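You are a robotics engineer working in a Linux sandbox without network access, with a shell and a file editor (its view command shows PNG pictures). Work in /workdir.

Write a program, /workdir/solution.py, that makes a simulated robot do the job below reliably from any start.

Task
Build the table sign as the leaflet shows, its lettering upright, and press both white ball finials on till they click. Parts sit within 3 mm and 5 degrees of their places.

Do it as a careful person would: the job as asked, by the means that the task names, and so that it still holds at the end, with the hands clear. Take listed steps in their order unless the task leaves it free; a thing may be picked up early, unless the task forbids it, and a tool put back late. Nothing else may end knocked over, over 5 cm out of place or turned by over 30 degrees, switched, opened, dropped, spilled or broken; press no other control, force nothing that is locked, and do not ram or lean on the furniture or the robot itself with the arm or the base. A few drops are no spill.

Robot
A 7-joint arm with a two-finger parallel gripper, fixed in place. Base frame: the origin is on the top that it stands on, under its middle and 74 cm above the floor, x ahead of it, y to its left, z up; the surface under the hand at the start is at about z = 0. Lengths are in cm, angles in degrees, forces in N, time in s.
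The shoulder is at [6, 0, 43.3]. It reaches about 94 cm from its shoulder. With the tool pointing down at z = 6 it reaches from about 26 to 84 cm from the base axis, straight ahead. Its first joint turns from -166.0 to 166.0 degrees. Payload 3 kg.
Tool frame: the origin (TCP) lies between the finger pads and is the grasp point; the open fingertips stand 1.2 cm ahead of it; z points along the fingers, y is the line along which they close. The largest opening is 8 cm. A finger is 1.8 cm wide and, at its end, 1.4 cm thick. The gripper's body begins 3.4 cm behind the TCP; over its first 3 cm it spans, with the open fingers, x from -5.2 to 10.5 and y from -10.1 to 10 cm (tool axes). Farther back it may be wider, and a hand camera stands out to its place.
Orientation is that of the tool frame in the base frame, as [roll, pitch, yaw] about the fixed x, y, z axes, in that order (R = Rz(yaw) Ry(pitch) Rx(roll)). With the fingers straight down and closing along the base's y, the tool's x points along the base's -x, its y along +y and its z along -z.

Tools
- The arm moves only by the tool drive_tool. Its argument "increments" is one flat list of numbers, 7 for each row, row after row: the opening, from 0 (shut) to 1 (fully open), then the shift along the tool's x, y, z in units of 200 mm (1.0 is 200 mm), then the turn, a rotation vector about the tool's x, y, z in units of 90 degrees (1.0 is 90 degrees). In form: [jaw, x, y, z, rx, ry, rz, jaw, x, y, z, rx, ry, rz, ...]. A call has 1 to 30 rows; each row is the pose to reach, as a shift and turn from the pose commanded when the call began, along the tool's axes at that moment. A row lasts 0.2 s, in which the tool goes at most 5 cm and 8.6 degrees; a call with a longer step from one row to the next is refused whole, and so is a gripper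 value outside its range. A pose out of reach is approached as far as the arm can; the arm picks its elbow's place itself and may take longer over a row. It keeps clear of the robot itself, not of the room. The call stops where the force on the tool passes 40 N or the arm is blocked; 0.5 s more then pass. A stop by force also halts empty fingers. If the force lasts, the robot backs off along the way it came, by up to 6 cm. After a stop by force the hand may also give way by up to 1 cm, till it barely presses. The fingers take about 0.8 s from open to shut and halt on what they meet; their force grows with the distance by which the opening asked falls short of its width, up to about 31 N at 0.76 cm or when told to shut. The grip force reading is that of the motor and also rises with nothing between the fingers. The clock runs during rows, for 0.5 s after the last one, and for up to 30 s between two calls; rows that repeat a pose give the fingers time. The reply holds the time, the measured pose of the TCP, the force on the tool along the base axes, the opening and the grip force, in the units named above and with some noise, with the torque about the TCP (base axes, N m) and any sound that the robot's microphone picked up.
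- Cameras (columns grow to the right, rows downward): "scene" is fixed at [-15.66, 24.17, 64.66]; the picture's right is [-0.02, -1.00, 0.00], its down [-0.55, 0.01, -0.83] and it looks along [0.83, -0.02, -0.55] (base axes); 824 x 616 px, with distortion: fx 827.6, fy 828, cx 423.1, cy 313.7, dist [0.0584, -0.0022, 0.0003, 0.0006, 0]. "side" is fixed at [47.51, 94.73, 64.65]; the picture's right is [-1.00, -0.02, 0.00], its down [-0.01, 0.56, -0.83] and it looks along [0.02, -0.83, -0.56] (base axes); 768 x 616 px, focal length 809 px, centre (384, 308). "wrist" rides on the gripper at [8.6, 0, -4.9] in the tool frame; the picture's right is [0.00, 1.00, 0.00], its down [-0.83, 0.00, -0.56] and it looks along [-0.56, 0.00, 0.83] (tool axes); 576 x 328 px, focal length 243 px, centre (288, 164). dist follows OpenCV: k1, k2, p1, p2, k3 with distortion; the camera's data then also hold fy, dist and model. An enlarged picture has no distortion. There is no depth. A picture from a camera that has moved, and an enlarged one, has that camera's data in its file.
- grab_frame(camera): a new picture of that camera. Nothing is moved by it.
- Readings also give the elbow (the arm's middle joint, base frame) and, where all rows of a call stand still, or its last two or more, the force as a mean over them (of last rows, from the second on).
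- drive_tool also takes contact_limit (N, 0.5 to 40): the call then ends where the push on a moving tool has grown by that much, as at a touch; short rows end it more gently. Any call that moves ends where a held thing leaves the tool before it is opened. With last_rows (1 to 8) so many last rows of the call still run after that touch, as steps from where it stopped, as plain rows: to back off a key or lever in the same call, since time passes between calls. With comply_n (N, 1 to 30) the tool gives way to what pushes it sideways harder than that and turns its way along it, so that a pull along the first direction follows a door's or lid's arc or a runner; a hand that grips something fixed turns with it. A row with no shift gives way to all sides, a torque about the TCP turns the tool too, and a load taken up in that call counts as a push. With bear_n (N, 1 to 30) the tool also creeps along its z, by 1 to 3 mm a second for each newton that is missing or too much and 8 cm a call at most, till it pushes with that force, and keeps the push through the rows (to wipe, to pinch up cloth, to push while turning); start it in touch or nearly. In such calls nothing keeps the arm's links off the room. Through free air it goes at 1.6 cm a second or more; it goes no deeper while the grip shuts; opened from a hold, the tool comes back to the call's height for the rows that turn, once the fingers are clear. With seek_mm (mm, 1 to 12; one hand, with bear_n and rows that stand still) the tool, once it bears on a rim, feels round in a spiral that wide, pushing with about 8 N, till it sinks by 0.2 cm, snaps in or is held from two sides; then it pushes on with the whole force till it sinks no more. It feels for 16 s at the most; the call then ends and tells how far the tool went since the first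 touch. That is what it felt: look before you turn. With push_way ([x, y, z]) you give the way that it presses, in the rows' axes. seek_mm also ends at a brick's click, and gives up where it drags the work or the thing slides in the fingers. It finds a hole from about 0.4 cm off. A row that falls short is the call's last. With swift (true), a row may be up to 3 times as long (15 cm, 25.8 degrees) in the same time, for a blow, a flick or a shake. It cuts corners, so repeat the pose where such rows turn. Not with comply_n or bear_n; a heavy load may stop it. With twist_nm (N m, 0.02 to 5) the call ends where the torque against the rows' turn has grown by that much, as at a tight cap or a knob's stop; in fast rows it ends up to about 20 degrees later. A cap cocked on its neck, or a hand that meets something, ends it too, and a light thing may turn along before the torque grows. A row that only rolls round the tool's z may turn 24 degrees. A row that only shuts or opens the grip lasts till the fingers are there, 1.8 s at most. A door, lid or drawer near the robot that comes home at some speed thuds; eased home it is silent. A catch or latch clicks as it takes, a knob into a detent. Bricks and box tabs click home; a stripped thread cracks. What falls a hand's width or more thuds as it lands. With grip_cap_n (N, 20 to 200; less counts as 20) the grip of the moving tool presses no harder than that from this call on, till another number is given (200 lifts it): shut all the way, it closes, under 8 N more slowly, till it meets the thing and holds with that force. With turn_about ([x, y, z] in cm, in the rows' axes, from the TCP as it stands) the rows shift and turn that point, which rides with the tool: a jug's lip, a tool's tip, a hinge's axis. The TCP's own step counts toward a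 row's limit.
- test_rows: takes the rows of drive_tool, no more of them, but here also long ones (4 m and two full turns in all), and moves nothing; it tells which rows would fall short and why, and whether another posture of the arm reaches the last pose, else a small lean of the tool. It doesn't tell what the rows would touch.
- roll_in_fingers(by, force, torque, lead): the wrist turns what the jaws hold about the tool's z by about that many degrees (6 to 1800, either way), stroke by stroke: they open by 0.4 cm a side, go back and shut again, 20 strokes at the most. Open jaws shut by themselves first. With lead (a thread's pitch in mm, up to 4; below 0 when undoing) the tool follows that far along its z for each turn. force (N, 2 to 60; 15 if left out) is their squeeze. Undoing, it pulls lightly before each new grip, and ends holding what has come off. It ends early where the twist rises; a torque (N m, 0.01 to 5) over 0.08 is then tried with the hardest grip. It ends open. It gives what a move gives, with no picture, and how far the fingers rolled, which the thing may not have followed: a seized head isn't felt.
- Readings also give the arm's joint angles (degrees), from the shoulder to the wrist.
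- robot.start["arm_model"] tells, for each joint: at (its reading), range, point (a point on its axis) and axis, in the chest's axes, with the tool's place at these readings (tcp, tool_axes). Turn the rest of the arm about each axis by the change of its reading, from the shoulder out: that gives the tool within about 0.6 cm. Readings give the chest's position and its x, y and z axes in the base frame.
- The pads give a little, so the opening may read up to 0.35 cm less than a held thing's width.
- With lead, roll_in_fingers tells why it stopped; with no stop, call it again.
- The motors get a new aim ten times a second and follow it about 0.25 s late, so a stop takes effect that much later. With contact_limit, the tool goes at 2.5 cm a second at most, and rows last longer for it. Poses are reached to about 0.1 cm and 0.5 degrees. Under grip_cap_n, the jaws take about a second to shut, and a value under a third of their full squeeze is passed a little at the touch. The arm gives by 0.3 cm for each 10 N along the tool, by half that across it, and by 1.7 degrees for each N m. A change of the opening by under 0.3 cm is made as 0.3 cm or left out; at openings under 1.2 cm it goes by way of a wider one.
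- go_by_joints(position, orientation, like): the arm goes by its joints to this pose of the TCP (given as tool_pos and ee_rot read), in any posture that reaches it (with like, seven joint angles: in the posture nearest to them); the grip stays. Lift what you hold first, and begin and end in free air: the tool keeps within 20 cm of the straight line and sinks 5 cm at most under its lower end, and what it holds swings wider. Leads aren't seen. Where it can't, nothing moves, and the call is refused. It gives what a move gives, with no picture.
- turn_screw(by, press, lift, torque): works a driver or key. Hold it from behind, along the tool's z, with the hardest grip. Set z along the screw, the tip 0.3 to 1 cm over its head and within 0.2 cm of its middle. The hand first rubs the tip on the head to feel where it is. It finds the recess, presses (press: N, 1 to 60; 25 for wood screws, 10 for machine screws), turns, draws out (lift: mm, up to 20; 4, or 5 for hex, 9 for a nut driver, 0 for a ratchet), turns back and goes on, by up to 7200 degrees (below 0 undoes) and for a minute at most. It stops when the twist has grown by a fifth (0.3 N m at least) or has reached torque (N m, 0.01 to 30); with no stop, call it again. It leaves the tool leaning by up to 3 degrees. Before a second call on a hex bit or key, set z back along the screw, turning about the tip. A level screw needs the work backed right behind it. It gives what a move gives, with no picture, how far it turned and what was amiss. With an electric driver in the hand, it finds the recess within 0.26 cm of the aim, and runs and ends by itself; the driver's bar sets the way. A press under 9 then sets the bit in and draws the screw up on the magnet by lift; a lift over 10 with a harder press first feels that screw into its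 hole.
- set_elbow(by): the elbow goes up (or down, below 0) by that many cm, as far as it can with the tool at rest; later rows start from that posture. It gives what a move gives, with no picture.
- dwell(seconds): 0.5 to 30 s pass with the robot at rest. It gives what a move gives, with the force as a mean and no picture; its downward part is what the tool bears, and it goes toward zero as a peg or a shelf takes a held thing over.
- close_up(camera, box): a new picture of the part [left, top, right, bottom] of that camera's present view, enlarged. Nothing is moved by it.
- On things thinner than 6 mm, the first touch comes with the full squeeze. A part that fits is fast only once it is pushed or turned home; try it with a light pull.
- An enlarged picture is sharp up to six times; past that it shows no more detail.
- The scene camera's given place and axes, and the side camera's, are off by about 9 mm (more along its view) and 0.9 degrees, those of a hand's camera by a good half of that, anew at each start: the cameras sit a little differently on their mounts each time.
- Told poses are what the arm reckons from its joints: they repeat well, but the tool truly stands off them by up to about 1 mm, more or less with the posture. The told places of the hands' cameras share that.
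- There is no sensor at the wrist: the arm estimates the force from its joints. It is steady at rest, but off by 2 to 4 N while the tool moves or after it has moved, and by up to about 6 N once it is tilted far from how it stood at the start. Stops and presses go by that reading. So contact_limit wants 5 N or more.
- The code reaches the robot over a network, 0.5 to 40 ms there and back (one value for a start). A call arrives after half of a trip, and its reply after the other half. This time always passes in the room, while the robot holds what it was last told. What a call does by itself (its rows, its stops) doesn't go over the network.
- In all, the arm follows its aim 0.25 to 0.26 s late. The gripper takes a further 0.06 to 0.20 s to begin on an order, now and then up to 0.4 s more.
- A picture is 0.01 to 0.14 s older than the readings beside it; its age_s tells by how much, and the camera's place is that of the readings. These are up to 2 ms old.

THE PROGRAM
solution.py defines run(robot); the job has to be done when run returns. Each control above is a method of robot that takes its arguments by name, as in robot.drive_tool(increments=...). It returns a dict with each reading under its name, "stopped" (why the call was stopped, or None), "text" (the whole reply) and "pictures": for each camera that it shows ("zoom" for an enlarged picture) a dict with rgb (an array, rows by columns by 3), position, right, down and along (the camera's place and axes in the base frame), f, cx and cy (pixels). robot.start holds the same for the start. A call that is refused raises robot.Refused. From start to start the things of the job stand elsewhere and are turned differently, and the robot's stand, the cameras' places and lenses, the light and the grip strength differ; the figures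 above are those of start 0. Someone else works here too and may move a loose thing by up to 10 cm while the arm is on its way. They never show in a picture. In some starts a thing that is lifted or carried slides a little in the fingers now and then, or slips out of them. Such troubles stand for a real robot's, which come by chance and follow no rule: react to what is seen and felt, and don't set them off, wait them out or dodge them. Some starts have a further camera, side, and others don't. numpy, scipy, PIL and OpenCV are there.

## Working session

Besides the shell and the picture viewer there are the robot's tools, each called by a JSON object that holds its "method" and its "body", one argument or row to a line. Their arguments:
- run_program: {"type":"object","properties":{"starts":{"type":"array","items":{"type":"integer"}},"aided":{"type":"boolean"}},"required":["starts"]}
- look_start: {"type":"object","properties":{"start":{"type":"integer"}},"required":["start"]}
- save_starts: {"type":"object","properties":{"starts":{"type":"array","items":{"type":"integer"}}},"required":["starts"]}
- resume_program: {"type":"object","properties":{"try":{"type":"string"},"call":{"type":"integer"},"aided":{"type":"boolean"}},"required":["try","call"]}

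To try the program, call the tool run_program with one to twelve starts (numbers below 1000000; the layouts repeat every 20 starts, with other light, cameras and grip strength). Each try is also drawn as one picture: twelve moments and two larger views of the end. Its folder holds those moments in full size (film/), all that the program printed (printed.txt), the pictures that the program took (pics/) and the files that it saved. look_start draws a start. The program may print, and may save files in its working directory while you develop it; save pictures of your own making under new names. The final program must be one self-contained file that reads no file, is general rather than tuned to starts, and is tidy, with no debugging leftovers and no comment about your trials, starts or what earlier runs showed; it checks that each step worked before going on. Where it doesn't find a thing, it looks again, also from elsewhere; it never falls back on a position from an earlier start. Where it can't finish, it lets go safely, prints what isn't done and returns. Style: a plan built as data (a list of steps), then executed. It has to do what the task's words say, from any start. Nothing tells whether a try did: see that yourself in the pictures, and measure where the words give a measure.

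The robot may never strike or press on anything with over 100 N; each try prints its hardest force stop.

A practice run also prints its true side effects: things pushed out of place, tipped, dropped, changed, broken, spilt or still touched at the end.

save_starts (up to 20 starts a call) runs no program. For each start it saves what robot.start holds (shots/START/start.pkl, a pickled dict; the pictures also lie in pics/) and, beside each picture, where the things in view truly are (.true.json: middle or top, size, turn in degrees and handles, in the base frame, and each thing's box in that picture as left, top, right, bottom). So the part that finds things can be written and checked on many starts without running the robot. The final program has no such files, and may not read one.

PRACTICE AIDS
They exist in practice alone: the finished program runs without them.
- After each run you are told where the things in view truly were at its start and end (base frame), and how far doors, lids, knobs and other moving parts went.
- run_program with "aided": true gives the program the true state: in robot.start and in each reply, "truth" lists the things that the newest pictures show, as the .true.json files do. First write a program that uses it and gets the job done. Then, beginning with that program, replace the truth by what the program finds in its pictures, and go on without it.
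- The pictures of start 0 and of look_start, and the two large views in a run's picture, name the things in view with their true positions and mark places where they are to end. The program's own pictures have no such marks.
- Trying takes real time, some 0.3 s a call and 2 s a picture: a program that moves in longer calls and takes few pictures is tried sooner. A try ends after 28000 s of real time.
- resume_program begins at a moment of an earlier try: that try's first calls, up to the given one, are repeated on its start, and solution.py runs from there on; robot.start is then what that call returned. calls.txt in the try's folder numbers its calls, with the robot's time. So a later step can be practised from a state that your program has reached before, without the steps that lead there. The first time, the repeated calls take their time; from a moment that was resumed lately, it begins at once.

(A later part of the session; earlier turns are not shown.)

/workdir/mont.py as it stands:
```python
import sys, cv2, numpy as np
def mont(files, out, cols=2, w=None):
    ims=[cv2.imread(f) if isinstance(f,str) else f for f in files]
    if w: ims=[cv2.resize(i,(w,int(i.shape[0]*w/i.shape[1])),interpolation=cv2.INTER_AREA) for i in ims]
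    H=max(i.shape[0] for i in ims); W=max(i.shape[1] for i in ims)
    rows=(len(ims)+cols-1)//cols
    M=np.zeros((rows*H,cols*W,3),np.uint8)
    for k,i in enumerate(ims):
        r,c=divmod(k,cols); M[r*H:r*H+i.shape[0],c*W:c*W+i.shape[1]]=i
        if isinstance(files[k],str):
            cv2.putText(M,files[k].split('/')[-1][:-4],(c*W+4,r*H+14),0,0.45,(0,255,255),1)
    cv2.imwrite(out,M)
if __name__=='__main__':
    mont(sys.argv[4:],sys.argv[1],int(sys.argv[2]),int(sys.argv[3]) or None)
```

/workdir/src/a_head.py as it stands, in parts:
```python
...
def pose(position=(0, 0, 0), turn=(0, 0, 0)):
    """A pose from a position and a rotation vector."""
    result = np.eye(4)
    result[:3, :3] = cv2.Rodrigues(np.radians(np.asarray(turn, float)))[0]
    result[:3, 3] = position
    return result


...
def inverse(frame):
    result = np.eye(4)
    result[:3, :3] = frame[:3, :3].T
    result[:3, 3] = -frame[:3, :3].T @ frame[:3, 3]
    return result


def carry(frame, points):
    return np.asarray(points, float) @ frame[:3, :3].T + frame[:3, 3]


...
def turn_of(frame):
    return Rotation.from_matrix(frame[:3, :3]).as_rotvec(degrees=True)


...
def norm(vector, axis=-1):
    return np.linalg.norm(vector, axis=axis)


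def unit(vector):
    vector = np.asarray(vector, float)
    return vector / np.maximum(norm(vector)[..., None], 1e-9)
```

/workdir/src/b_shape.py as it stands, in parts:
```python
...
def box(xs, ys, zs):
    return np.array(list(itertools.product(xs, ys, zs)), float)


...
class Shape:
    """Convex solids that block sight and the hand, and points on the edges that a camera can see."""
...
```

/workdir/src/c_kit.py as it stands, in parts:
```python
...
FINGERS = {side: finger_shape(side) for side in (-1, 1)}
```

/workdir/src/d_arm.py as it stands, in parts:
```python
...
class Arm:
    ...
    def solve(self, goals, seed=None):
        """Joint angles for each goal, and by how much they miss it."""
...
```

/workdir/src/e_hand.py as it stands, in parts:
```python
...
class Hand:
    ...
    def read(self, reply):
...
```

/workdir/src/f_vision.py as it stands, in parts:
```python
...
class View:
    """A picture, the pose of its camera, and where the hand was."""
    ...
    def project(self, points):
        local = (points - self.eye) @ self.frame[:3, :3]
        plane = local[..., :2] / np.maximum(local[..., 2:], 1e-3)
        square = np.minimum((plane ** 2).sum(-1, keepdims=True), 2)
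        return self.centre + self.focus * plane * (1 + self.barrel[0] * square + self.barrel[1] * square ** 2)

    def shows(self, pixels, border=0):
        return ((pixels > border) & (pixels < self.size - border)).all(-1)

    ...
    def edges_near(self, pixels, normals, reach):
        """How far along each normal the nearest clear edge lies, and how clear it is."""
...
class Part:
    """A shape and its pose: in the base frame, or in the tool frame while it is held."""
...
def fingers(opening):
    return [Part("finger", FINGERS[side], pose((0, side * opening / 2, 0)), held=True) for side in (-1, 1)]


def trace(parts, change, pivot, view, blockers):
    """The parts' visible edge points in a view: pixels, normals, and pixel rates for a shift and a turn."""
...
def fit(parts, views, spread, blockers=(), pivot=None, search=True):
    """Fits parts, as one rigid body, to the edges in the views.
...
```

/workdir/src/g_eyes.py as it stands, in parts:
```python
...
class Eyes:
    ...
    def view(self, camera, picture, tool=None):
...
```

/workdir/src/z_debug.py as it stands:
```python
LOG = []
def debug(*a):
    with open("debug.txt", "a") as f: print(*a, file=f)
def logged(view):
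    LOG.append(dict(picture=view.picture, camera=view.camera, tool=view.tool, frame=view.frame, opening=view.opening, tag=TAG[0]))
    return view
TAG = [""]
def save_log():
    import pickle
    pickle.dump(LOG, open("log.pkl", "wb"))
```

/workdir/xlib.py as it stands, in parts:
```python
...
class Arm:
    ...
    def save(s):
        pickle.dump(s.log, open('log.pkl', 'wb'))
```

```bash
cd /workdir; head -8 runs/007_start14/debug.txt | cut -c1-330; grep -h "^route\|^cost" runs/007_start8/debug.txt | tr '\n' ';' | cut -c1-900; echo; cat > fm.py <<'EOF'
import pickle,glob,cv2
from mont import mont
ims=[]
for r in ['006_start5','007_start0','007_start8']:
    L=pickle.load(open(f'runs/{r}/log.pkl','rb'))
    F=[l for l in L if l['tag']=='finger']
    ims+=[cv2.convertScaleAbs(F[i]['picture']['rgb'][...,::-1].copy(),alpha=1.6) for i in (0,1,3)]
mont(ims,'tmp/m.png',3)
EOF
python3 fm.py
```

```text
   t 0.0 p [-24.34, 50.39, 35.69] F [0.0, 0.0, 0.0] w 8.0 q [11, -50, 95, 111, 53, 73, 88] 
   t 1.2 p [-24.41, 50.36, 42.0] F [1.2, 1.8, -0.1] w 8.0 q [13, -51, 88, 107, 51, 81, 88] 
route level 20 lack -0.3 gap 2.7 [[80.0, -23.0, 0.0, 142.0, 0.0, 70.0, 0.0]]
   t 4.4 p [-8.7, 45.67, 56.23] F [0.1, 2.1, 0.0] w 8.0 q [3, -82, 51, 116, 67, 112, 29] ["out of reach, approached as far as the arm can: row 8 (row 8: the arm would meet the robot's body; short by 2.1 cm and 3.0 degrees)"]
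   t 5.4 p [-8.74, 45.69, 56.21] F [0.2, 2.1, -0.1] w 8.0 q [3, -82, 51, 116, 67, 112, 29] 
   t 7.3 p [-8.74, 45.69, 56.21] F [0.1, 2.1, -0.1] w 2.98 q [3, -82, 51, 116, 67, 112, 29] 
route level 20 lack -2.1 gap 4.6 [[61.0, -8.0, 0.0, 128.0, -9.0, 66.0, -50.0]]
   t 8.9 p [-7.39, 43.93, 59.68] F [0.2, 2.1, -1.2] w 2.98 q [-5, -88, 42, 116, 71, 122, 20] ["out of reach, approached as far as the arm can: row 3 (row 3: the arm would meet the robot's body; short by 3.4 cm and 4.0 degrees)"]
route level 20 lack -5.9 gap 8.4 [[16.0, -23.0, 0.0, 142.0, -0.0, 71.0, 0.0]];route level 20 lack -3.9 gap 6.4 [[-3.0, -8.0, 0.0, 128.0, -9.0, 66.0, -50.0]];route level 20 lack -3.9 gap 6.4 [[35.0, -2.0, 0.0, 121.0, 10.0, 65.0, 60.0]];cost 0.3;route level 20 lack -0.9 gap 3.4 [[33.0, 21.0, 0.0, 129.0, -0.0, 30.0, 78.0]];cost 1.5;route level 20 lack -1.0 gap 3.5 [[38.0, 10.0, 0.0, 153.0, 17.0, 26.0, 30.0]];cost 3.7;route level 25 lack -0.5 gap 3.0 [[-4.0, -4.0, 0.0, 165.0, -26.0, 35.0, -25.0]];cost 4.9;route level 20 lack -0.3 gap 1.9 [[-22.0, 22.0, 0.0, 156.0, 35.0, 22.0, 4.0]];cost 8.6;route level 20 lack -0.0 gap 1.4 [[-11.0, 22.0, 0.0, 161.0, -142.0, 12.0, -169.0]];
```

View /workdir/tmp/m.png

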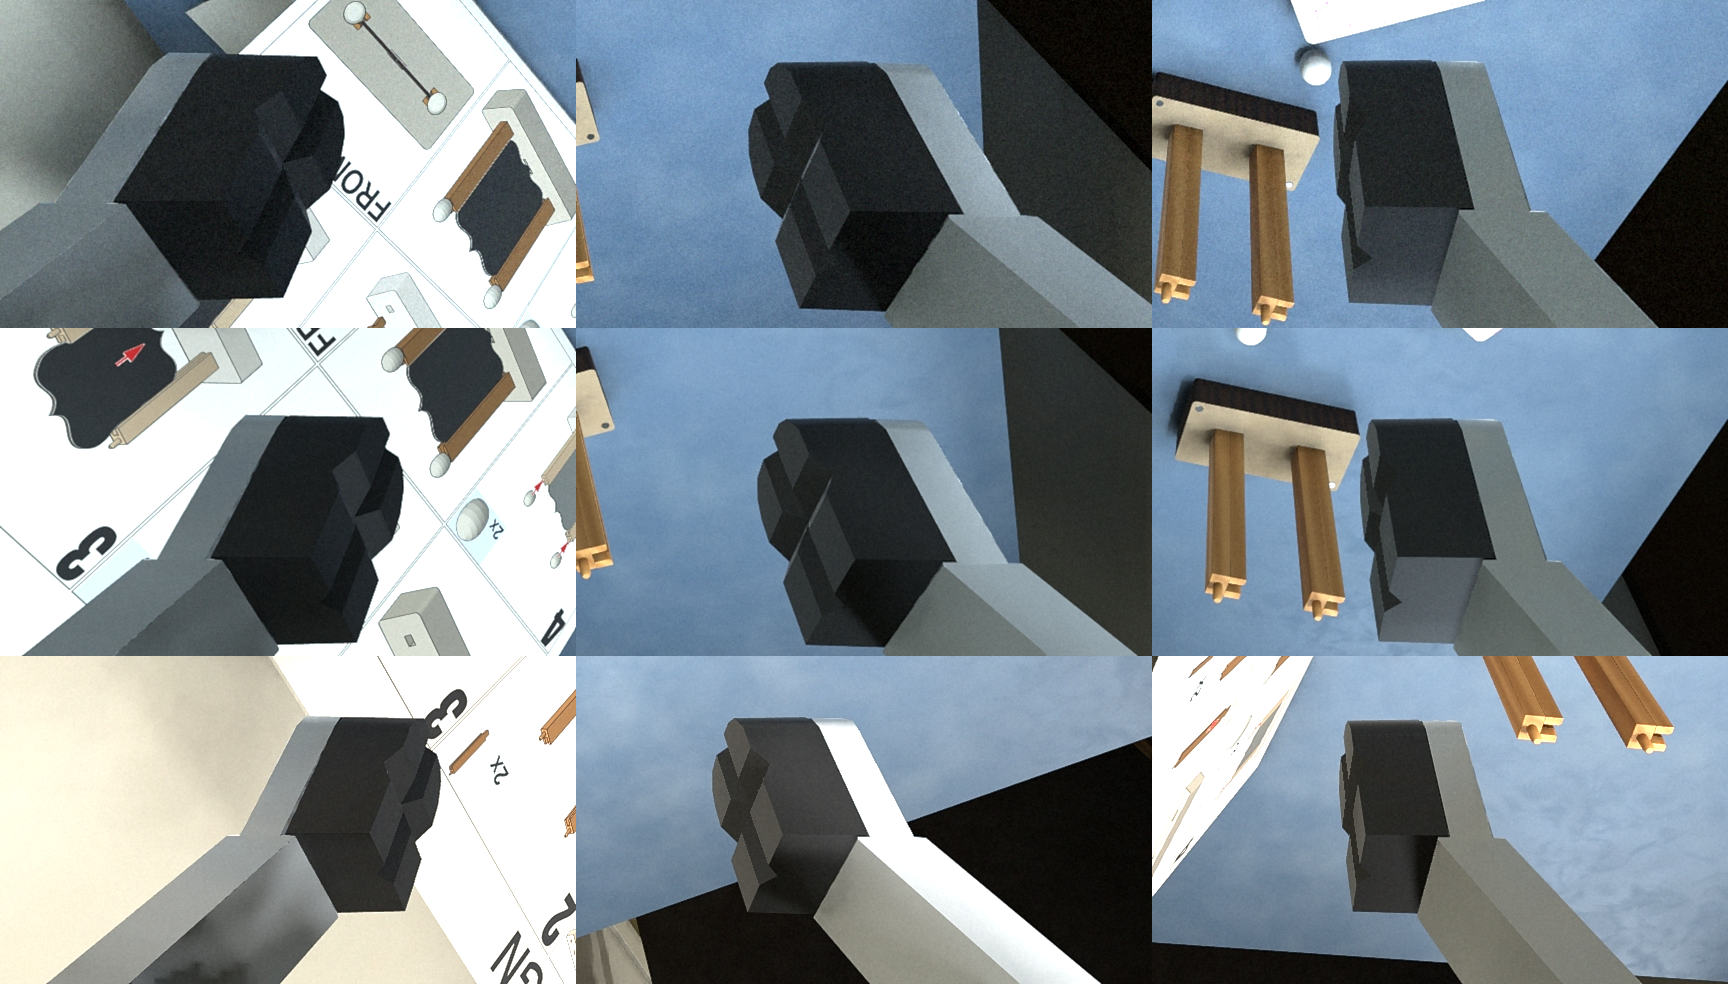

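```bash
cd /workdir; cat > off.py <<'EOF'
import glob,pickle,os
_src=''.join(open(f).read() for f in ['src/z_debug.py']+sorted(glob.glob('src/[a-w]_*.py')))
exec(compile(_src,'all','exec'))
def debug(*a): pass
from scipy.optimize import least_squares
from mont import mont
RUNS=['006_start5']+['007_start%d'%k for k in (0,2,3,8,9,10,11,18,27)]
def load(r): return pickle.load(open(f'runs/{r}/log.pkl','rb'))
def mk(l,mount=None,seat=None):
    fr=l['frame'] if mount is None or l['camera']!='wrist' else l['tool']@mount@seat
    v=View(l['picture'],fr,l['tool'],l['opening']); v.camera=l['camera']; return v
def draw(view,parts,blockers=(),gain=1.5,im=None,col=(0,255,0)):
    if im is None: im=cv2.convertScaleAbs(view.rgb[...,::-1].copy(),alpha=gain)
    px=trace(parts,np.eye(4),np.zeros(3),view,blockers)[0]
    for u in px: im[int(u[1]),int(u[0])]=col; im[int(u[1]),int(u[0])-1]=col
    return im
np.set_printoptions(suppress=True,linewidth=200,precision=3)
EOF
cat > fm2.py <<'EOF'
exec(open('off.py').read())
pk={'006_start5':[[(114,202),(284,297),(166,54),(57,203),(207,55),(198,298)],[(962,212),(800,307),(925,66),(1020,214),(880,66),(888,312)],[(1474,209),(1349,302),(1482,63),(1531,211),(1437,63),(1433,305)]],
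'007_start0':[[(211,558),(357,642),(243,416),(158,559),(280,417),(277,643)],[(955,561),(806,644),(922,421),(1002,563),(884,421),(886,647)],[(1496,558),(1382,640),(1505,421),(1546,561),(1464,421),(1459,643)]],
'007_start8':[[(286,833),(405,911),(303,717),(241,834),(340,717),(337,911)],[(868,837),(748,912),(855,719),(913,837),(815,719),(815,913)],[(1449,836),(1353,911),(1458,721),(1492,837),(1422,721),(1421,913)]]}
D=[]
for k,(r,rows) in enumerate(pk.items()):
    L=load(r);F=[l for l in L if l['tag']=='finger']
    for i,side,pts in zip((0,1,3),(-1,1,1),rows): D.append((k,F[i],L[0]['seat'],side,np.array(pts)%[576,328]))
P0=np.array([(0.9,0.95,-0.85),(-.9,0,-.85),(.8,1.4,1.1),(.9,1.45,-.85),(.8,.95,1.1),(-.9,.85,-.85)])
def res(x):
    P=x[:18].reshape(6,3);M=x[18:].reshape(3,6);R=[]
    for k,l,seat,side,uv in D:
        v=mk(l,seat@pose(M[k,:3],M[k,3:])@inverse(seat),seat)
        R.append((v.project(carry(l['tool'],(P+[0,l['opening']/2,0])*[1,side,1]))-uv).ravel()/1.5)
    R+= [M.ravel()/0.4,(P-P0).ravel()/0.3,[(P[0,0]+P[1,0])/.01,(P[0,2]-P[1,2])/.01,(P[4,2]-1.1)/.03,P[1,1]/.05]]
    return np.concatenate(R)
s=least_squares(res,np.r_[P0.ravel(),np.zeros(18)]);print(s.x[:18].reshape(6,3),s.x[18:].reshape(3,6),np.std(s.fun[:108]))
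EOF
python3 fm2.py
```

```text
[[ 0.862  0.962 -0.43 ]
 [-0.862  0.018 -0.426]
 [ 0.815  1.448  1.131]
 [ 0.861  1.446 -0.443]
 [ 0.879  0.961  1.08 ]
 [-0.868  0.858 -0.443]] [[ 0.425  0.277  0.981  0.442 -0.487 -0.25 ]
 [-0.169 -0.378  0.333 -0.137  0.437 -0.409]
 [ 0.079 -0.609 -1.061 -0.414 -0.354 -0.065]] 0.7465800779959336
```

```bash
cd /workdir; cat > fm3.py <<'EOF'
exec(open('off.py').read())
E=np.array([[(.83,.08,1.1),(.83,1.36,1.1)],[(.87,.96,-.38),(.87,.96,.8)],[(.87,1.45,-.38),(.87,1.45,.8)],[(.86,.3,-.43),(.86,.85,-.43)],
 [(-.86,.06,-.43),(-.86,.8,-.43)],[(-.8,.86,-.44),(.8,.86,-.44)],[(.87,1.62,-.52),(.93,2.1,-1.15)],[(-.8,0.01,-.43),(-.35,0.01,-.43)]])
if os.path.exists('tmp/E.npy'): E=np.load('tmp/E.npy')
def fshape(E,side):
    s=Shape([box((-.1,.1),(side*.4,side*.5),(0.3,.4))],[(a*(1,side,1),b*(1,side,1),(1,0,0),(1,0,0),True) for a,b in E],0.04); return s
DATA=[(load(r)) for r in RUNS]
V=[[mk(l) for l in L if l['tag']=='finger'] for L in DATA]
def fit_fingers(views,eye,mount):
    # joint over openings: emulate by one Part list per view
    return
import copy
M=[None]*len(DATA)
def trace_v(view,ch,piv):
    return trace(fingers(view.opening),ch,piv,view,())
_trace=trace
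def trace(parts,change,pivot,view,blockers):
    if parts[0].name=='finger': parts=fingers(view.opening)
    return _trace(parts,change,pivot,view,blockers)
for it in range(4):
    FINGERS.update({s:fshape(E,s) for s in(-1,1)})
    rows=[[] for _ in E]
    for k,(L,vs) in enumerate(zip(DATA,V)):
        eye=L[0]['seat'][:3,3]
        ch,q=fit(fingers(8),vs,[.6,.4,.6,.5,.5,.5],pivot=eye)
        M[k]=inverse(ch)
        if it in(0,3):
            c=inverse(L[0]['seat'])@M[k]@L[0]['seat']; c8=[fit(fingers(8),x,[.6,.4,.6,.5,.5,.5],pivot=eye) for x in (vs[:2],vs[2:])]
            print(RUNS[k],round(q,2),c[:3,3],turn_of(c),'| single',[(round(b,2),norm((inverse(a)@ch)[:3,3]).round(2),turn_of(inverse(a)@ch).round(2).tolist()) for a,b in c8])
        for v in vs:
            for side in(-1,1):
                F=v.tool@ch@pose((0,side*v.opening/2,0))
                for j,(a,b) in enumerate(E):
                    t=np.linspace(0,1,20)[:,None]; P=(a+t*(b-a))*(1,side,1); px=v.project(carry(F,P)); ok=v.shows(px,6)
                    if ok.sum()<3: continue
                    d=unit(px[-1]-px[0]); n=np.tile([d[1],-d[0]],(20,1))
                    g,c=v.edges_near(px,n,6 if it<2 else 4)
                    J=np.stack([((v.project(carry(F,P+.01*e*(1,side,1)))-px)*n).sum(1)*100 for e in np.eye(3)],1)
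                    rows[j].append(np.c_[J*(1-t),J*t,g,c][ok])
    for j,r in enumerate(rows):
        r=np.vstack(r); A,g,c=r[:,:6],r[:,6],r[:,7]; x=np.zeros(6)
        for _ in range(6):
            w=c/(1+((g-A@x)/1.0)**2); x=np.linalg.solve((A.T*w)@A+np.eye(6)*1e4,(A.T*w)@g)
        E[j]+=x.reshape(2,3)
        if it==3: print(j,E[j].ravel(),'clear',c.mean().round(2),'res',np.median(np.abs(g-A@x)).round(2))
np.save('tmp/E.npy',E); pickle.dump(M,open('tmp/M.pkl','wb'))
mont([draw(V[k][i],[Part('finger2',p.shape,inverse(M[k])@p.frame,True) for p in fingers(V[k][i].opening)]) for k,i in [(1,0),(2,1),(3,3),(4,0),(5,1),(6,2)]],'tmp/m.png',3)
EOF
rm -f tmp/E.npy; time python3 fm3.py
```

```text
006_start5 0.62 [0.38  0.376 1.074] [ 0.706  0.036 -0.493] | single [(0.61, np.float64(0.01), [0.07, -0.07, 0.13]), (0.63, np.float64(0.0), [-0.08, -0.06, -0.08])]
007_start0 0.64 [-0.143 -0.306  0.292] [ 0.352  0.357 -0.326] | single [(0.71, np.float64(0.01), [-0.04, -0.09, -0.1]), (0.77, np.float64(0.05), [0.11, -1.09, 0.18])]
007_start2 0.61 [-0.128 -0.137  0.108] [ 0.113 -0.382  0.015] | single [(0.74, np.float64(0.01), [-0.08, -0.02, -0.12]), (0.71, np.float64(0.07), [-0.13, -0.89, -0.17])]
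007_start3 0.7 [-0.516  0.12  -0.972] [-0.215  0.055 -0.345] | single [(0.79, np.float64(0.01), [-0.07, 0.03, -0.1]), (0.74, np.float64(0.03), [0.04, -0.57, 0.07])]
007_start8 0.66 [ 0.033 -0.603 -1.066] [-0.391 -0.157 -0.117] | single [(0.74, np.float64(0.01), [-0.13, -0.02, -0.24]), (0.61, np.float64(0.0), [-0.3, 0.19, -0.31])]
007_start9 0.66 [-0.392 -0.184 -0.237] [-0.03   0.069 -0.035] | single [(0.74, np.float64(0.01), [-0.13, -0.03, -0.21]), (0.79, np.float64(0.05), [0.07, -1.0, 0.18])]
007_start10 0.73 [-0.394  0.188 -0.641] [ 0.17  -0.507  0.201] | single [(0.83, np.float64(0.01), [-0.13, -0.2, -0.19]), (0.7, np.float64(0.03), [-0.35, -0.14, -0.52])]
007_start11 0.75 [ 0.006  0.564 -0.461] [0.472 0.542 0.076] | single [(0.81, np.float64(0.01), [-0.05, -0.36, -0.05]), (0.65, np.float64(0.03), [0.04, 0.08, 0.1])]
007_start18 0.68 [ 0.37  -0.279 -0.627] [-0.136  0.271  0.193] | single [(0.75, np.float64(0.01), [-0.11, -0.02, -0.16]), (0.77, np.float64(0.05), [0.01, -0.73, -0.25])]
007_start27 0.61 [-0.069 -0.376  0.193] [ 0.463 -0.026 -0.127] | single [(0.73, np.float64(0.02), [-0.16, -0.16, -0.3]), (0.81, np.float64(0.04), [-0.07, -1.24, -0.05])]
006_start5 0.97 [0.406 0.316 0.968] [ 0.665 -0.391 -0.276] | single [(0.98, np.float64(0.01), [-0.11, -0.06, -0.19]), (0.98, np.float64(0.0), [-0.12, 0.01, -0.21])]
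007_start0 0.96 [-0.135 -0.317  0.297] [ 0.254  0.317 -0.32 ] | single [(0.99, np.float64(0.0), [0.03, -0.06, 0.06]), (0.92, np.float64(0.0), [0.07, 0.08, 0.08])]
007_start2 0.94 [-0.103 -0.147  0.107] [ 0.063 -0.493  0.05 ] | single [(0.92, np.float64(0.0), [-0.02, 0.07, -0.03]), (0.95, np.float64(0.02), [-0.07, 0.01, -0.22])]
007_start3 0.98 [-0.509  0.159 -0.98 ] [ 0.038  0.031 -0.378] | single [(0.96, np.float64(0.0), [0.01, -0.04, 0.03]), (0.96, np.float64(0.02), [0.01, -0.08, -0.02])]
007_start8 0.97 [ 0.046 -0.59  -1.066] [-0.327 -0.206 -0.087] | single [(0.99, np.float64(0.0), [0.01, 0.04, 0.02]), (0.95, np.float64(0.01), [-0.07, -0.07, -0.2])]
007_start9 0.98 [-0.375 -0.174 -0.242] [0.045 0.016 0.022] | single [(0.97, np.float64(0.0), [0.04, 0.06, 0.07]), (0.98, np.float64(0.01), [0.02, -0.07, 0.02])]
007_start10 0.96 [-0.396  0.186 -0.637] [ 0.169 -0.495  0.171] | single [(0.97, np.float64(0.0), [-0.03, -0.04, -0.04]), (0.97, np.float64(0.01), [-0.09, 0.04, -0.23])]
007_start11 0.99 [ 0.002  0.521 -0.437] [0.181 0.558 0.066] | single [(0.99, np.float64(0.0), [-0.02, 0.01, -0.04]), (0.98, np.float64(0.01), [0.04, -0.01, 0.06])]
007_start18 0.96 [ 0.376 -0.298 -0.614] [-0.239  0.223  0.168] | single [(0.96, np.float64(0.0), [-0.01, -0.01, -0.01]), (0.97, np.float64(0.0), [-0.04, 0.04, -0.13])]
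007_start27 0.97 [-0.056 -0.394  0.203] [ 0.322 -0.073 -0.084] | single [(0.95, np.float64(0.0), [-0.04, 0.01, -0.06]), (0.97, np.float64(0.0), [-0.03, -0.03, -0.1])]
0 [0.797 0.08  1.142 0.819 1.36  1.14 ] clear 0.99 res 0.54
1 [ 0.901  0.943 -0.38   0.893  0.95   0.8  ] clear 1.0 res 0.25
2 [ 0.896  1.438 -0.38   0.901  1.427  0.8  ] clear 1.0 res 0.26
3 [ 0.879  0.3   -0.438  0.875  0.85  -0.441] clear 0.89 res 0.29
4 [-0.865  0.06  -0.434 -0.873  0.8   -0.45 ] clear 1.0 res 0.13
5 [-0.8    0.809 -0.482  0.8    0.806 -0.494] clear 1.0 res 0.17
6 [ 0.917  1.588 -0.541  0.962  1.997 -1.225] clear 1.0 res 0.18
7 [-0.8   -0.012 -0.449 -0.35  -0.004 -0.45 ] clear 0.96 res 0.48
real	1m9.329s
user	1m9.674s
sys	0m5.577s
```

View /workdir/tmp/m.png

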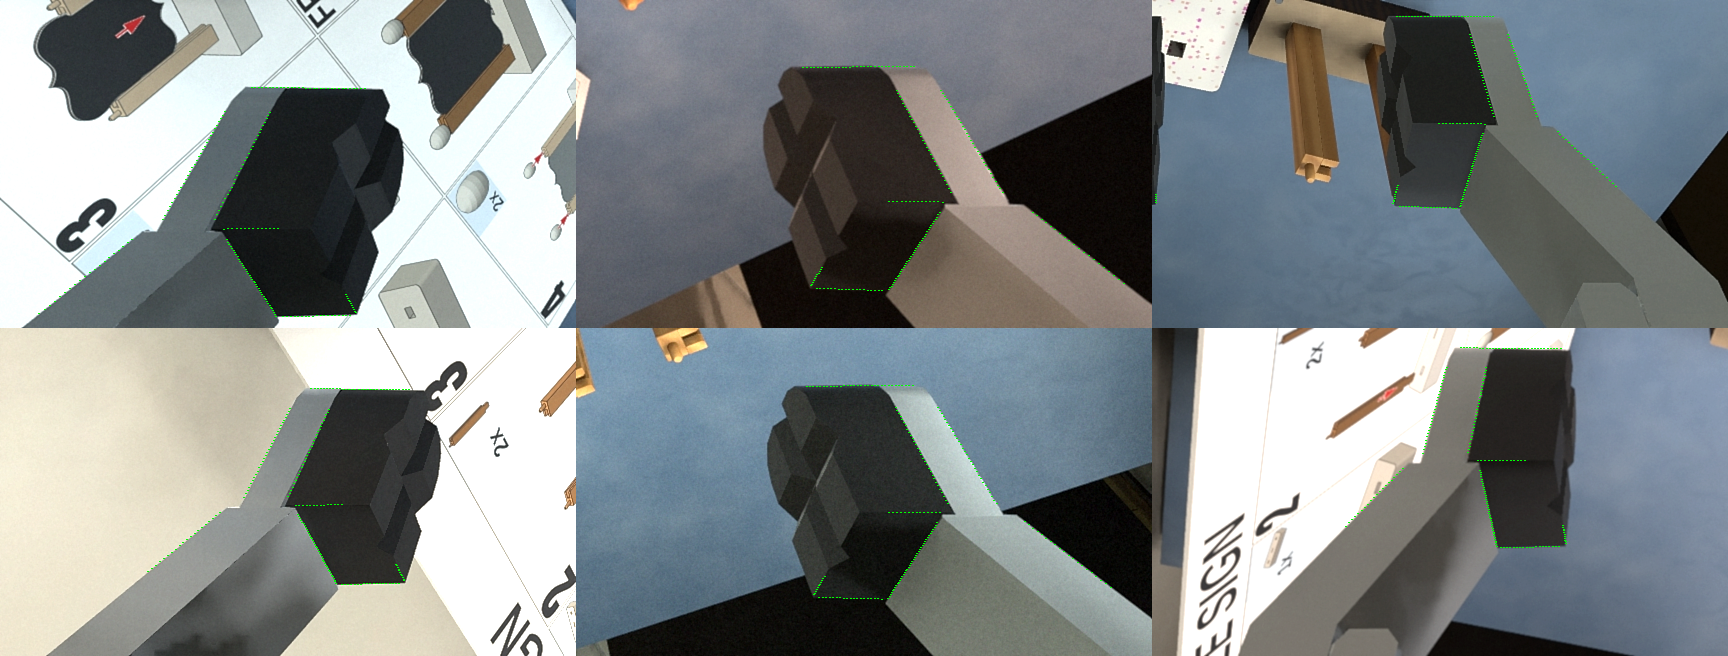

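```bash
cd /workdir && ls . src runs tmp && cat src/a_head.py src/b_shape.py src/c_kit.py
```

```text
.:
fm.py
fm2.py
fm3.py
m1.py
m2.py
m3.py
m4.py
meas.py
mont.py
off.py
pics
runs
shots
solution.py
src
start0
tmp
x1.py
x2.py
x3.py
x4.py
xlib.py

runs:
002_start2
003_start2
004_start2
005_start2
006_start5
007_start0
007_start10
007_start11
007_start14
007_start18
007_start2
007_start27
007_start3
007_start8
007_start9

src:
a_head.py
b_shape.py
c_kit.py
d_arm.py
e_hand.py
f_vision.py
g_eyes.py
h_space.py
z_debug.py

tmp:
E.npy
M.pkl
X.pkl
b.pkl
m.png
m2.png
scene_0.png
scene_12.png
scene_16.png
scene_4.png
scene_8.png
t.png
t2.png
"""Build the table sign: two posts into the foot, the board into their grooves, a finial on each post.

Lengths are in cm, angles in degrees, forces in N. A pose is a 4 x 4 matrix in the base frame.
"""
import functools
import itertools
from collections import namedtuple

import cv2
import numpy as np
from scipy.spatial import ConvexHull
from scipy.spatial.transform import Rotation


class Trouble(Exception):
    """A step did not work; the message says what was seen or felt."""


# ---------------------------------------------------------------- poses

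UP = np.array([0.0, 0.0, 1.0])


def pose(position=(0, 0, 0), turn=(0, 0, 0)):
    """A pose from a position and a rotation vector."""
    result = np.eye(4)
    result[:3, :3] = cv2.Rodrigues(np.radians(np.asarray(turn, float)))[0]
    result[:3, 3] = position
    return result


def flat(x, y, z=0.0, yaw=0.0):
    return pose((x, y, z), (0, 0, yaw))


def inverse(frame):
    result = np.eye(4)
    result[:3, :3] = frame[:3, :3].T
    result[:3, 3] = -frame[:3, :3].T @ frame[:3, 3]
    return result


def carry(frame, points):
    return np.asarray(points, float) @ frame[:3, :3].T + frame[:3, 3]


def shifted(frame, by):
    return pose(by) @ frame


def raised(frame, by):
    return shifted(frame, UP * by)


def turn_of(frame):
    return Rotation.from_matrix(frame[:3, :3]).as_rotvec(degrees=True)


def heading(vector):
    return np.degrees(np.arctan2(vector[1], vector[0]))


def lean_of(frame):
    return np.degrees(np.arccos(np.clip(frame[2, 2], -1, 1)))


def wrap(angle):
    return (angle + 180) % 360 - 180


def norm(vector, axis=-1):
    return np.linalg.norm(vector, axis=axis)


def unit(vector):
    vector = np.asarray(vector, float)
    return vector / np.maximum(norm(vector)[..., None], 1e-9)


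# ---------------------------------------------------------------- shapes

def box(xs, ys, zs):
    return np.array(list(itertools.product(xs, ys, zs)), float)


def prism(outline, zs):
    return np.array([(x, y, z) for x, y in outline for z in zs], float)


def rounded(length, width, radius):
    angles = np.radians(np.arange(4)[:, None] * 90 + np.linspace(0, 90, 4)).ravel()
    corners = np.repeat([(1, 1), (-1, 1), (-1, -1), (1, -1)], 4, 0) * (length / 2 - radius, width / 2 - radius)
    return corners + radius * np.c_[np.cos(angles), np.sin(angles)]


def lathe(profile, x=0.0):
    angles = np.radians(np.arange(0, 360, 15))
    return np.array([(x + r * np.cos(a), r * np.sin(a), z) for r, z in profile for a in angles])


def rim(x, length, width, z):
    """The edges of a rectangular opening in a top face."""
    corners = np.array([(1, 1, 0), (-1, 1, 0), (-1, -1, 0), (1, -1, 0)]) * (length / 2, width / 2, 0) + (x, 0, z)
    return [(a, b, UP, UP, True) for a, b in zip(corners, np.roll(corners, -1, 0))]


def solid_edges(corners):
    """The edges of a convex solid: both ends, the normals of both faces, and whether it is a crease."""
    hull = ConvexHull(corners)
    edges = []
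    for face, others in enumerate(hull.neighbors):
        for k, other in enumerate(others):
            one, two = hull.equations[face, :3], hull.equations[other, :3]
            if other > face and one @ two < 0.9999:
                a, b = corners[np.delete(hull.simplices[face], k)]
                edges.append((a, b, one, two, one @ two < 0.5))
    return edges


class Shape:
    """Convex solids that block sight and the hand, and points on the edges that a camera can see."""

    def __init__(self, solids, edges=None, spacing=0.25):
        self.solids = solids
        self.planes = [np.unique(ConvexHull(s).equations.round(4), axis=0) for s in solids]
        self.corners = np.vstack(solids)
        self.middle = (self.corners.min(0) + self.corners.max(0)) / 2
        self.radius = norm(self.corners - self.middle).max()
        if edges is None:
            edges = [edge for solid in solids for edge in solid_edges(solid)]
        rows = []
        for a, b, one, two, crease in edges:
            count = max(1, round(norm(b - a) / spacing))
            for share in (np.arange(count) + 0.5) / count:
                rows.append(np.r_[a + share * (b - a), unit(b - a), one, two, crease])
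        rows = np.array(rows).reshape(-1, 13)
        self.points, self.tangents, self.one, self.two = np.split(rows[:, :12], 4, axis=1)
        self.crease = rows[:, 12] > 0

    def facing(self, eye):
        sight = unit(eye - self.points)
        one, two = (sight * self.one).sum(1) > 0, (sight * self.two).sum(1) > 0
        return (one != two) | (self.crease & one)

    def hides(self, eye, points, margin):
        """Which points have one of the solids, grown by the margin, between them and the eye."""
        hidden = np.zeros(len(points), bool)
        for planes in self.planes:
            start = points @ planes[:, :3].T + planes[:, 3] - margin
            rate = (eye - points) @ planes[:, :3].T
            cross = -start / np.where(np.abs(rate) < 1e-9, 1e-9, rate)
            enter = np.where(rate <= -1e-9, cross, 0).max(1, initial=0)
            leave = np.where(rate > -1e-9, cross, 1).min(1, initial=1)
            hidden |= enter < leave
        return hidden

    def distance(self, points):
        """A lower bound on how far each point lies outside the shape."""
        return np.min([(points @ p[:, :3].T + p[:, 3]).max(-1) for p in self.planes], axis=0)


# ---------------------------------------------------------------- the kit's parts

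MAX_OPENING = 8.0
FOOT_TOP, SOCKET_X = 3.2, 6.65
TENON, POST_TOP, PEG_X, PEG_TOP = 2.0, 13.6, 0.5, 14.6
RACK_TOP, RACK_X = 2.7, 3.2
EASEL_TOP, BOARD_IN_EASEL, BOARD_REST = 3.2, 7.2, 6.0
BALL_MIDDLE, BALL_TOP = 1.05, 2.2


def slab(length, width, top, corner, openings=()):
    """A block that lies on the table. Shadows blur its lower edges, so only the upper ones count."""
    corners = prism(rounded(length, width, corner), (0, top))
    edges = [edge for edge in solid_edges(corners) if min(edge[0][2], edge[1][2]) > 0]
    return Shape([corners], edges + [edge for opening in openings for edge in rim(*opening, top)], 0.3)


def post_shape():
    """Upright, the origin under the tenon and the groove toward -x."""
    shaft = box((-1.1, 1.1), (-0.9, 0.9), (TENON, POST_TOP))
    tenon = np.vstack([box((-0.7, 0.7), (-0.6, 0.6), (0.12, TENON)), box((-0.58, 0.58), (-0.48, 0.48), (0,))])
    peg = lathe([(0.3, POST_TOP), (0.3, PEG_TOP - 0.2), (0.2, PEG_TOP)], PEG_X)
    edges = [e for e in solid_edges(shaft) if not (e[0][0] < 0 and e[1][0] < 0 and e[0][2] == e[1][2])]
    edges += [e for e in solid_edges(tenon) if min(e[0][2], e[1][2]) < TENON]
    edges += [e for e in solid_edges(peg) if max(e[0][2], e[1][2]) > POST_TOP]
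    edges.append((np.array((-0.1, -0.3, POST_TOP)), np.array((-0.1, 0.3, POST_TOP)), UP, UP, True))
    for z, (y, end) in itertools.product((TENON, POST_TOP), ((-0.9, -0.5), (0.9, 0.5))):
        edges.append((np.array((-1.1, y, z)), np.array((-1.1, end, z)), (-1, 0, 0), UP * np.sign(z - 7), True))
    return Shape([shaft, tenon, peg], edges, 0.12)


def board_shape():
    """Upright in the x-z plane, the origin at its middle."""
    eighth = np.array([(0, 6.5), (0.3, 6.1), (0.5, 5.92), (0.8, 5.71), (1.1, 5.59), (1.4, 5.56), (1.8, 5.59),
                       (2.3, 5.71), (2.8, 5.86), (3.3, 5.96), (3.8, 6.0), (4.2, 5.98), (4.6, 5.87), (5.0, 5.65),
                       (5.35, 5.35)])
    quarter = np.vstack([eighth, eighth[-2:0:-1, ::-1]])
    quarter = np.c_[quarter[:, 0], np.zeros(len(quarter)), quarter[:, 1]]
    outline = np.vstack([carry(pose(turn=(0, angle, 0)), quarter) for angle in (0, 90, 180, 270)])
    across = np.array([0.0, 1.0, 0.0])
    normals = unit(np.cross(np.roll(outline, -1, 0) - outline, across))
    edges = []
    for a, b, normal, last in zip(outline, np.roll(outline, -1, 0), normals, np.roll(normals, 1, 0)):
        edges += [(a + 0.2 * face, b + 0.2 * face, normal, face, True) for face in (across, -across)]
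        edges.append((a - 0.2 * across, a + 0.2 * across, normal, last, normal @ last < 0.5))
    core = np.array([(x, y, z) for x, z in rounded(11.1, 11.1, 1.5) for y in (-0.2, 0.2)])
    points = np.array([(x, y, z) for x, z in ((6.5, 0), (0, 6.5), (-6.5, 0), (0, -6.5)) for y in (-0.2, 0.2)])
    lobes = [np.array([(x + a, y, z + b) for x, z in rounded(4, 4, 1.9) for y in (-0.2, 0.2)])
             for a in (-3.95, 3.95) for b in (-3.95, 3.95)]
    return Shape([core, points, *lobes], edges, 0.2)


def finger_shape(side):
    """One finger in the tool frame, its pad's face at y = 0."""
    pad = box((-0.9, 0.9), (0, side * 1.4), (-0.7, 1.2))
    return Shape([pad, box((-1.0, 1.0), (side * 0.9, side * 2.8), (-3.4, -0.7))], solid_edges(pad), 0.05)


FOOT = slab(20, 8, FOOT_TOP, 0.6, [(-SOCKET_X, 1.44, 1.24), (SOCKET_X, 1.44, 1.24), (0, 2.56, 0.52)])
RACK = slab(13, 6, RACK_TOP, 0.3)
EASEL = slab(14.9, 4.4, EASEL_TOP, 0.3, [(0, 13.1, 0.44)])
POST = post_shape()
BOARD = board_shape()
BALL = Shape([lathe([(0.8, 0), (1.1, 0.6), (1.15, 1.05), (1.0, 1.6), (0.6, 2.03), (0.05, BALL_TOP)])], spacing=0.15)
LEAFLET = Shape([np.array([(x, y, z) for x in (-21, 21) for y, z in ((-9.65, 0), (3.75, 26.5), (9.65, 0))])], spacing=1.0)
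PLINTH = Shape([box((-20, 15.5), (-12, 24), (5.5, 10.5)), box((-12, 15), (-9, 9), (0, 30))], [])
FINGERS = {side: finger_shape(side) for side in (-1, 1)}
```

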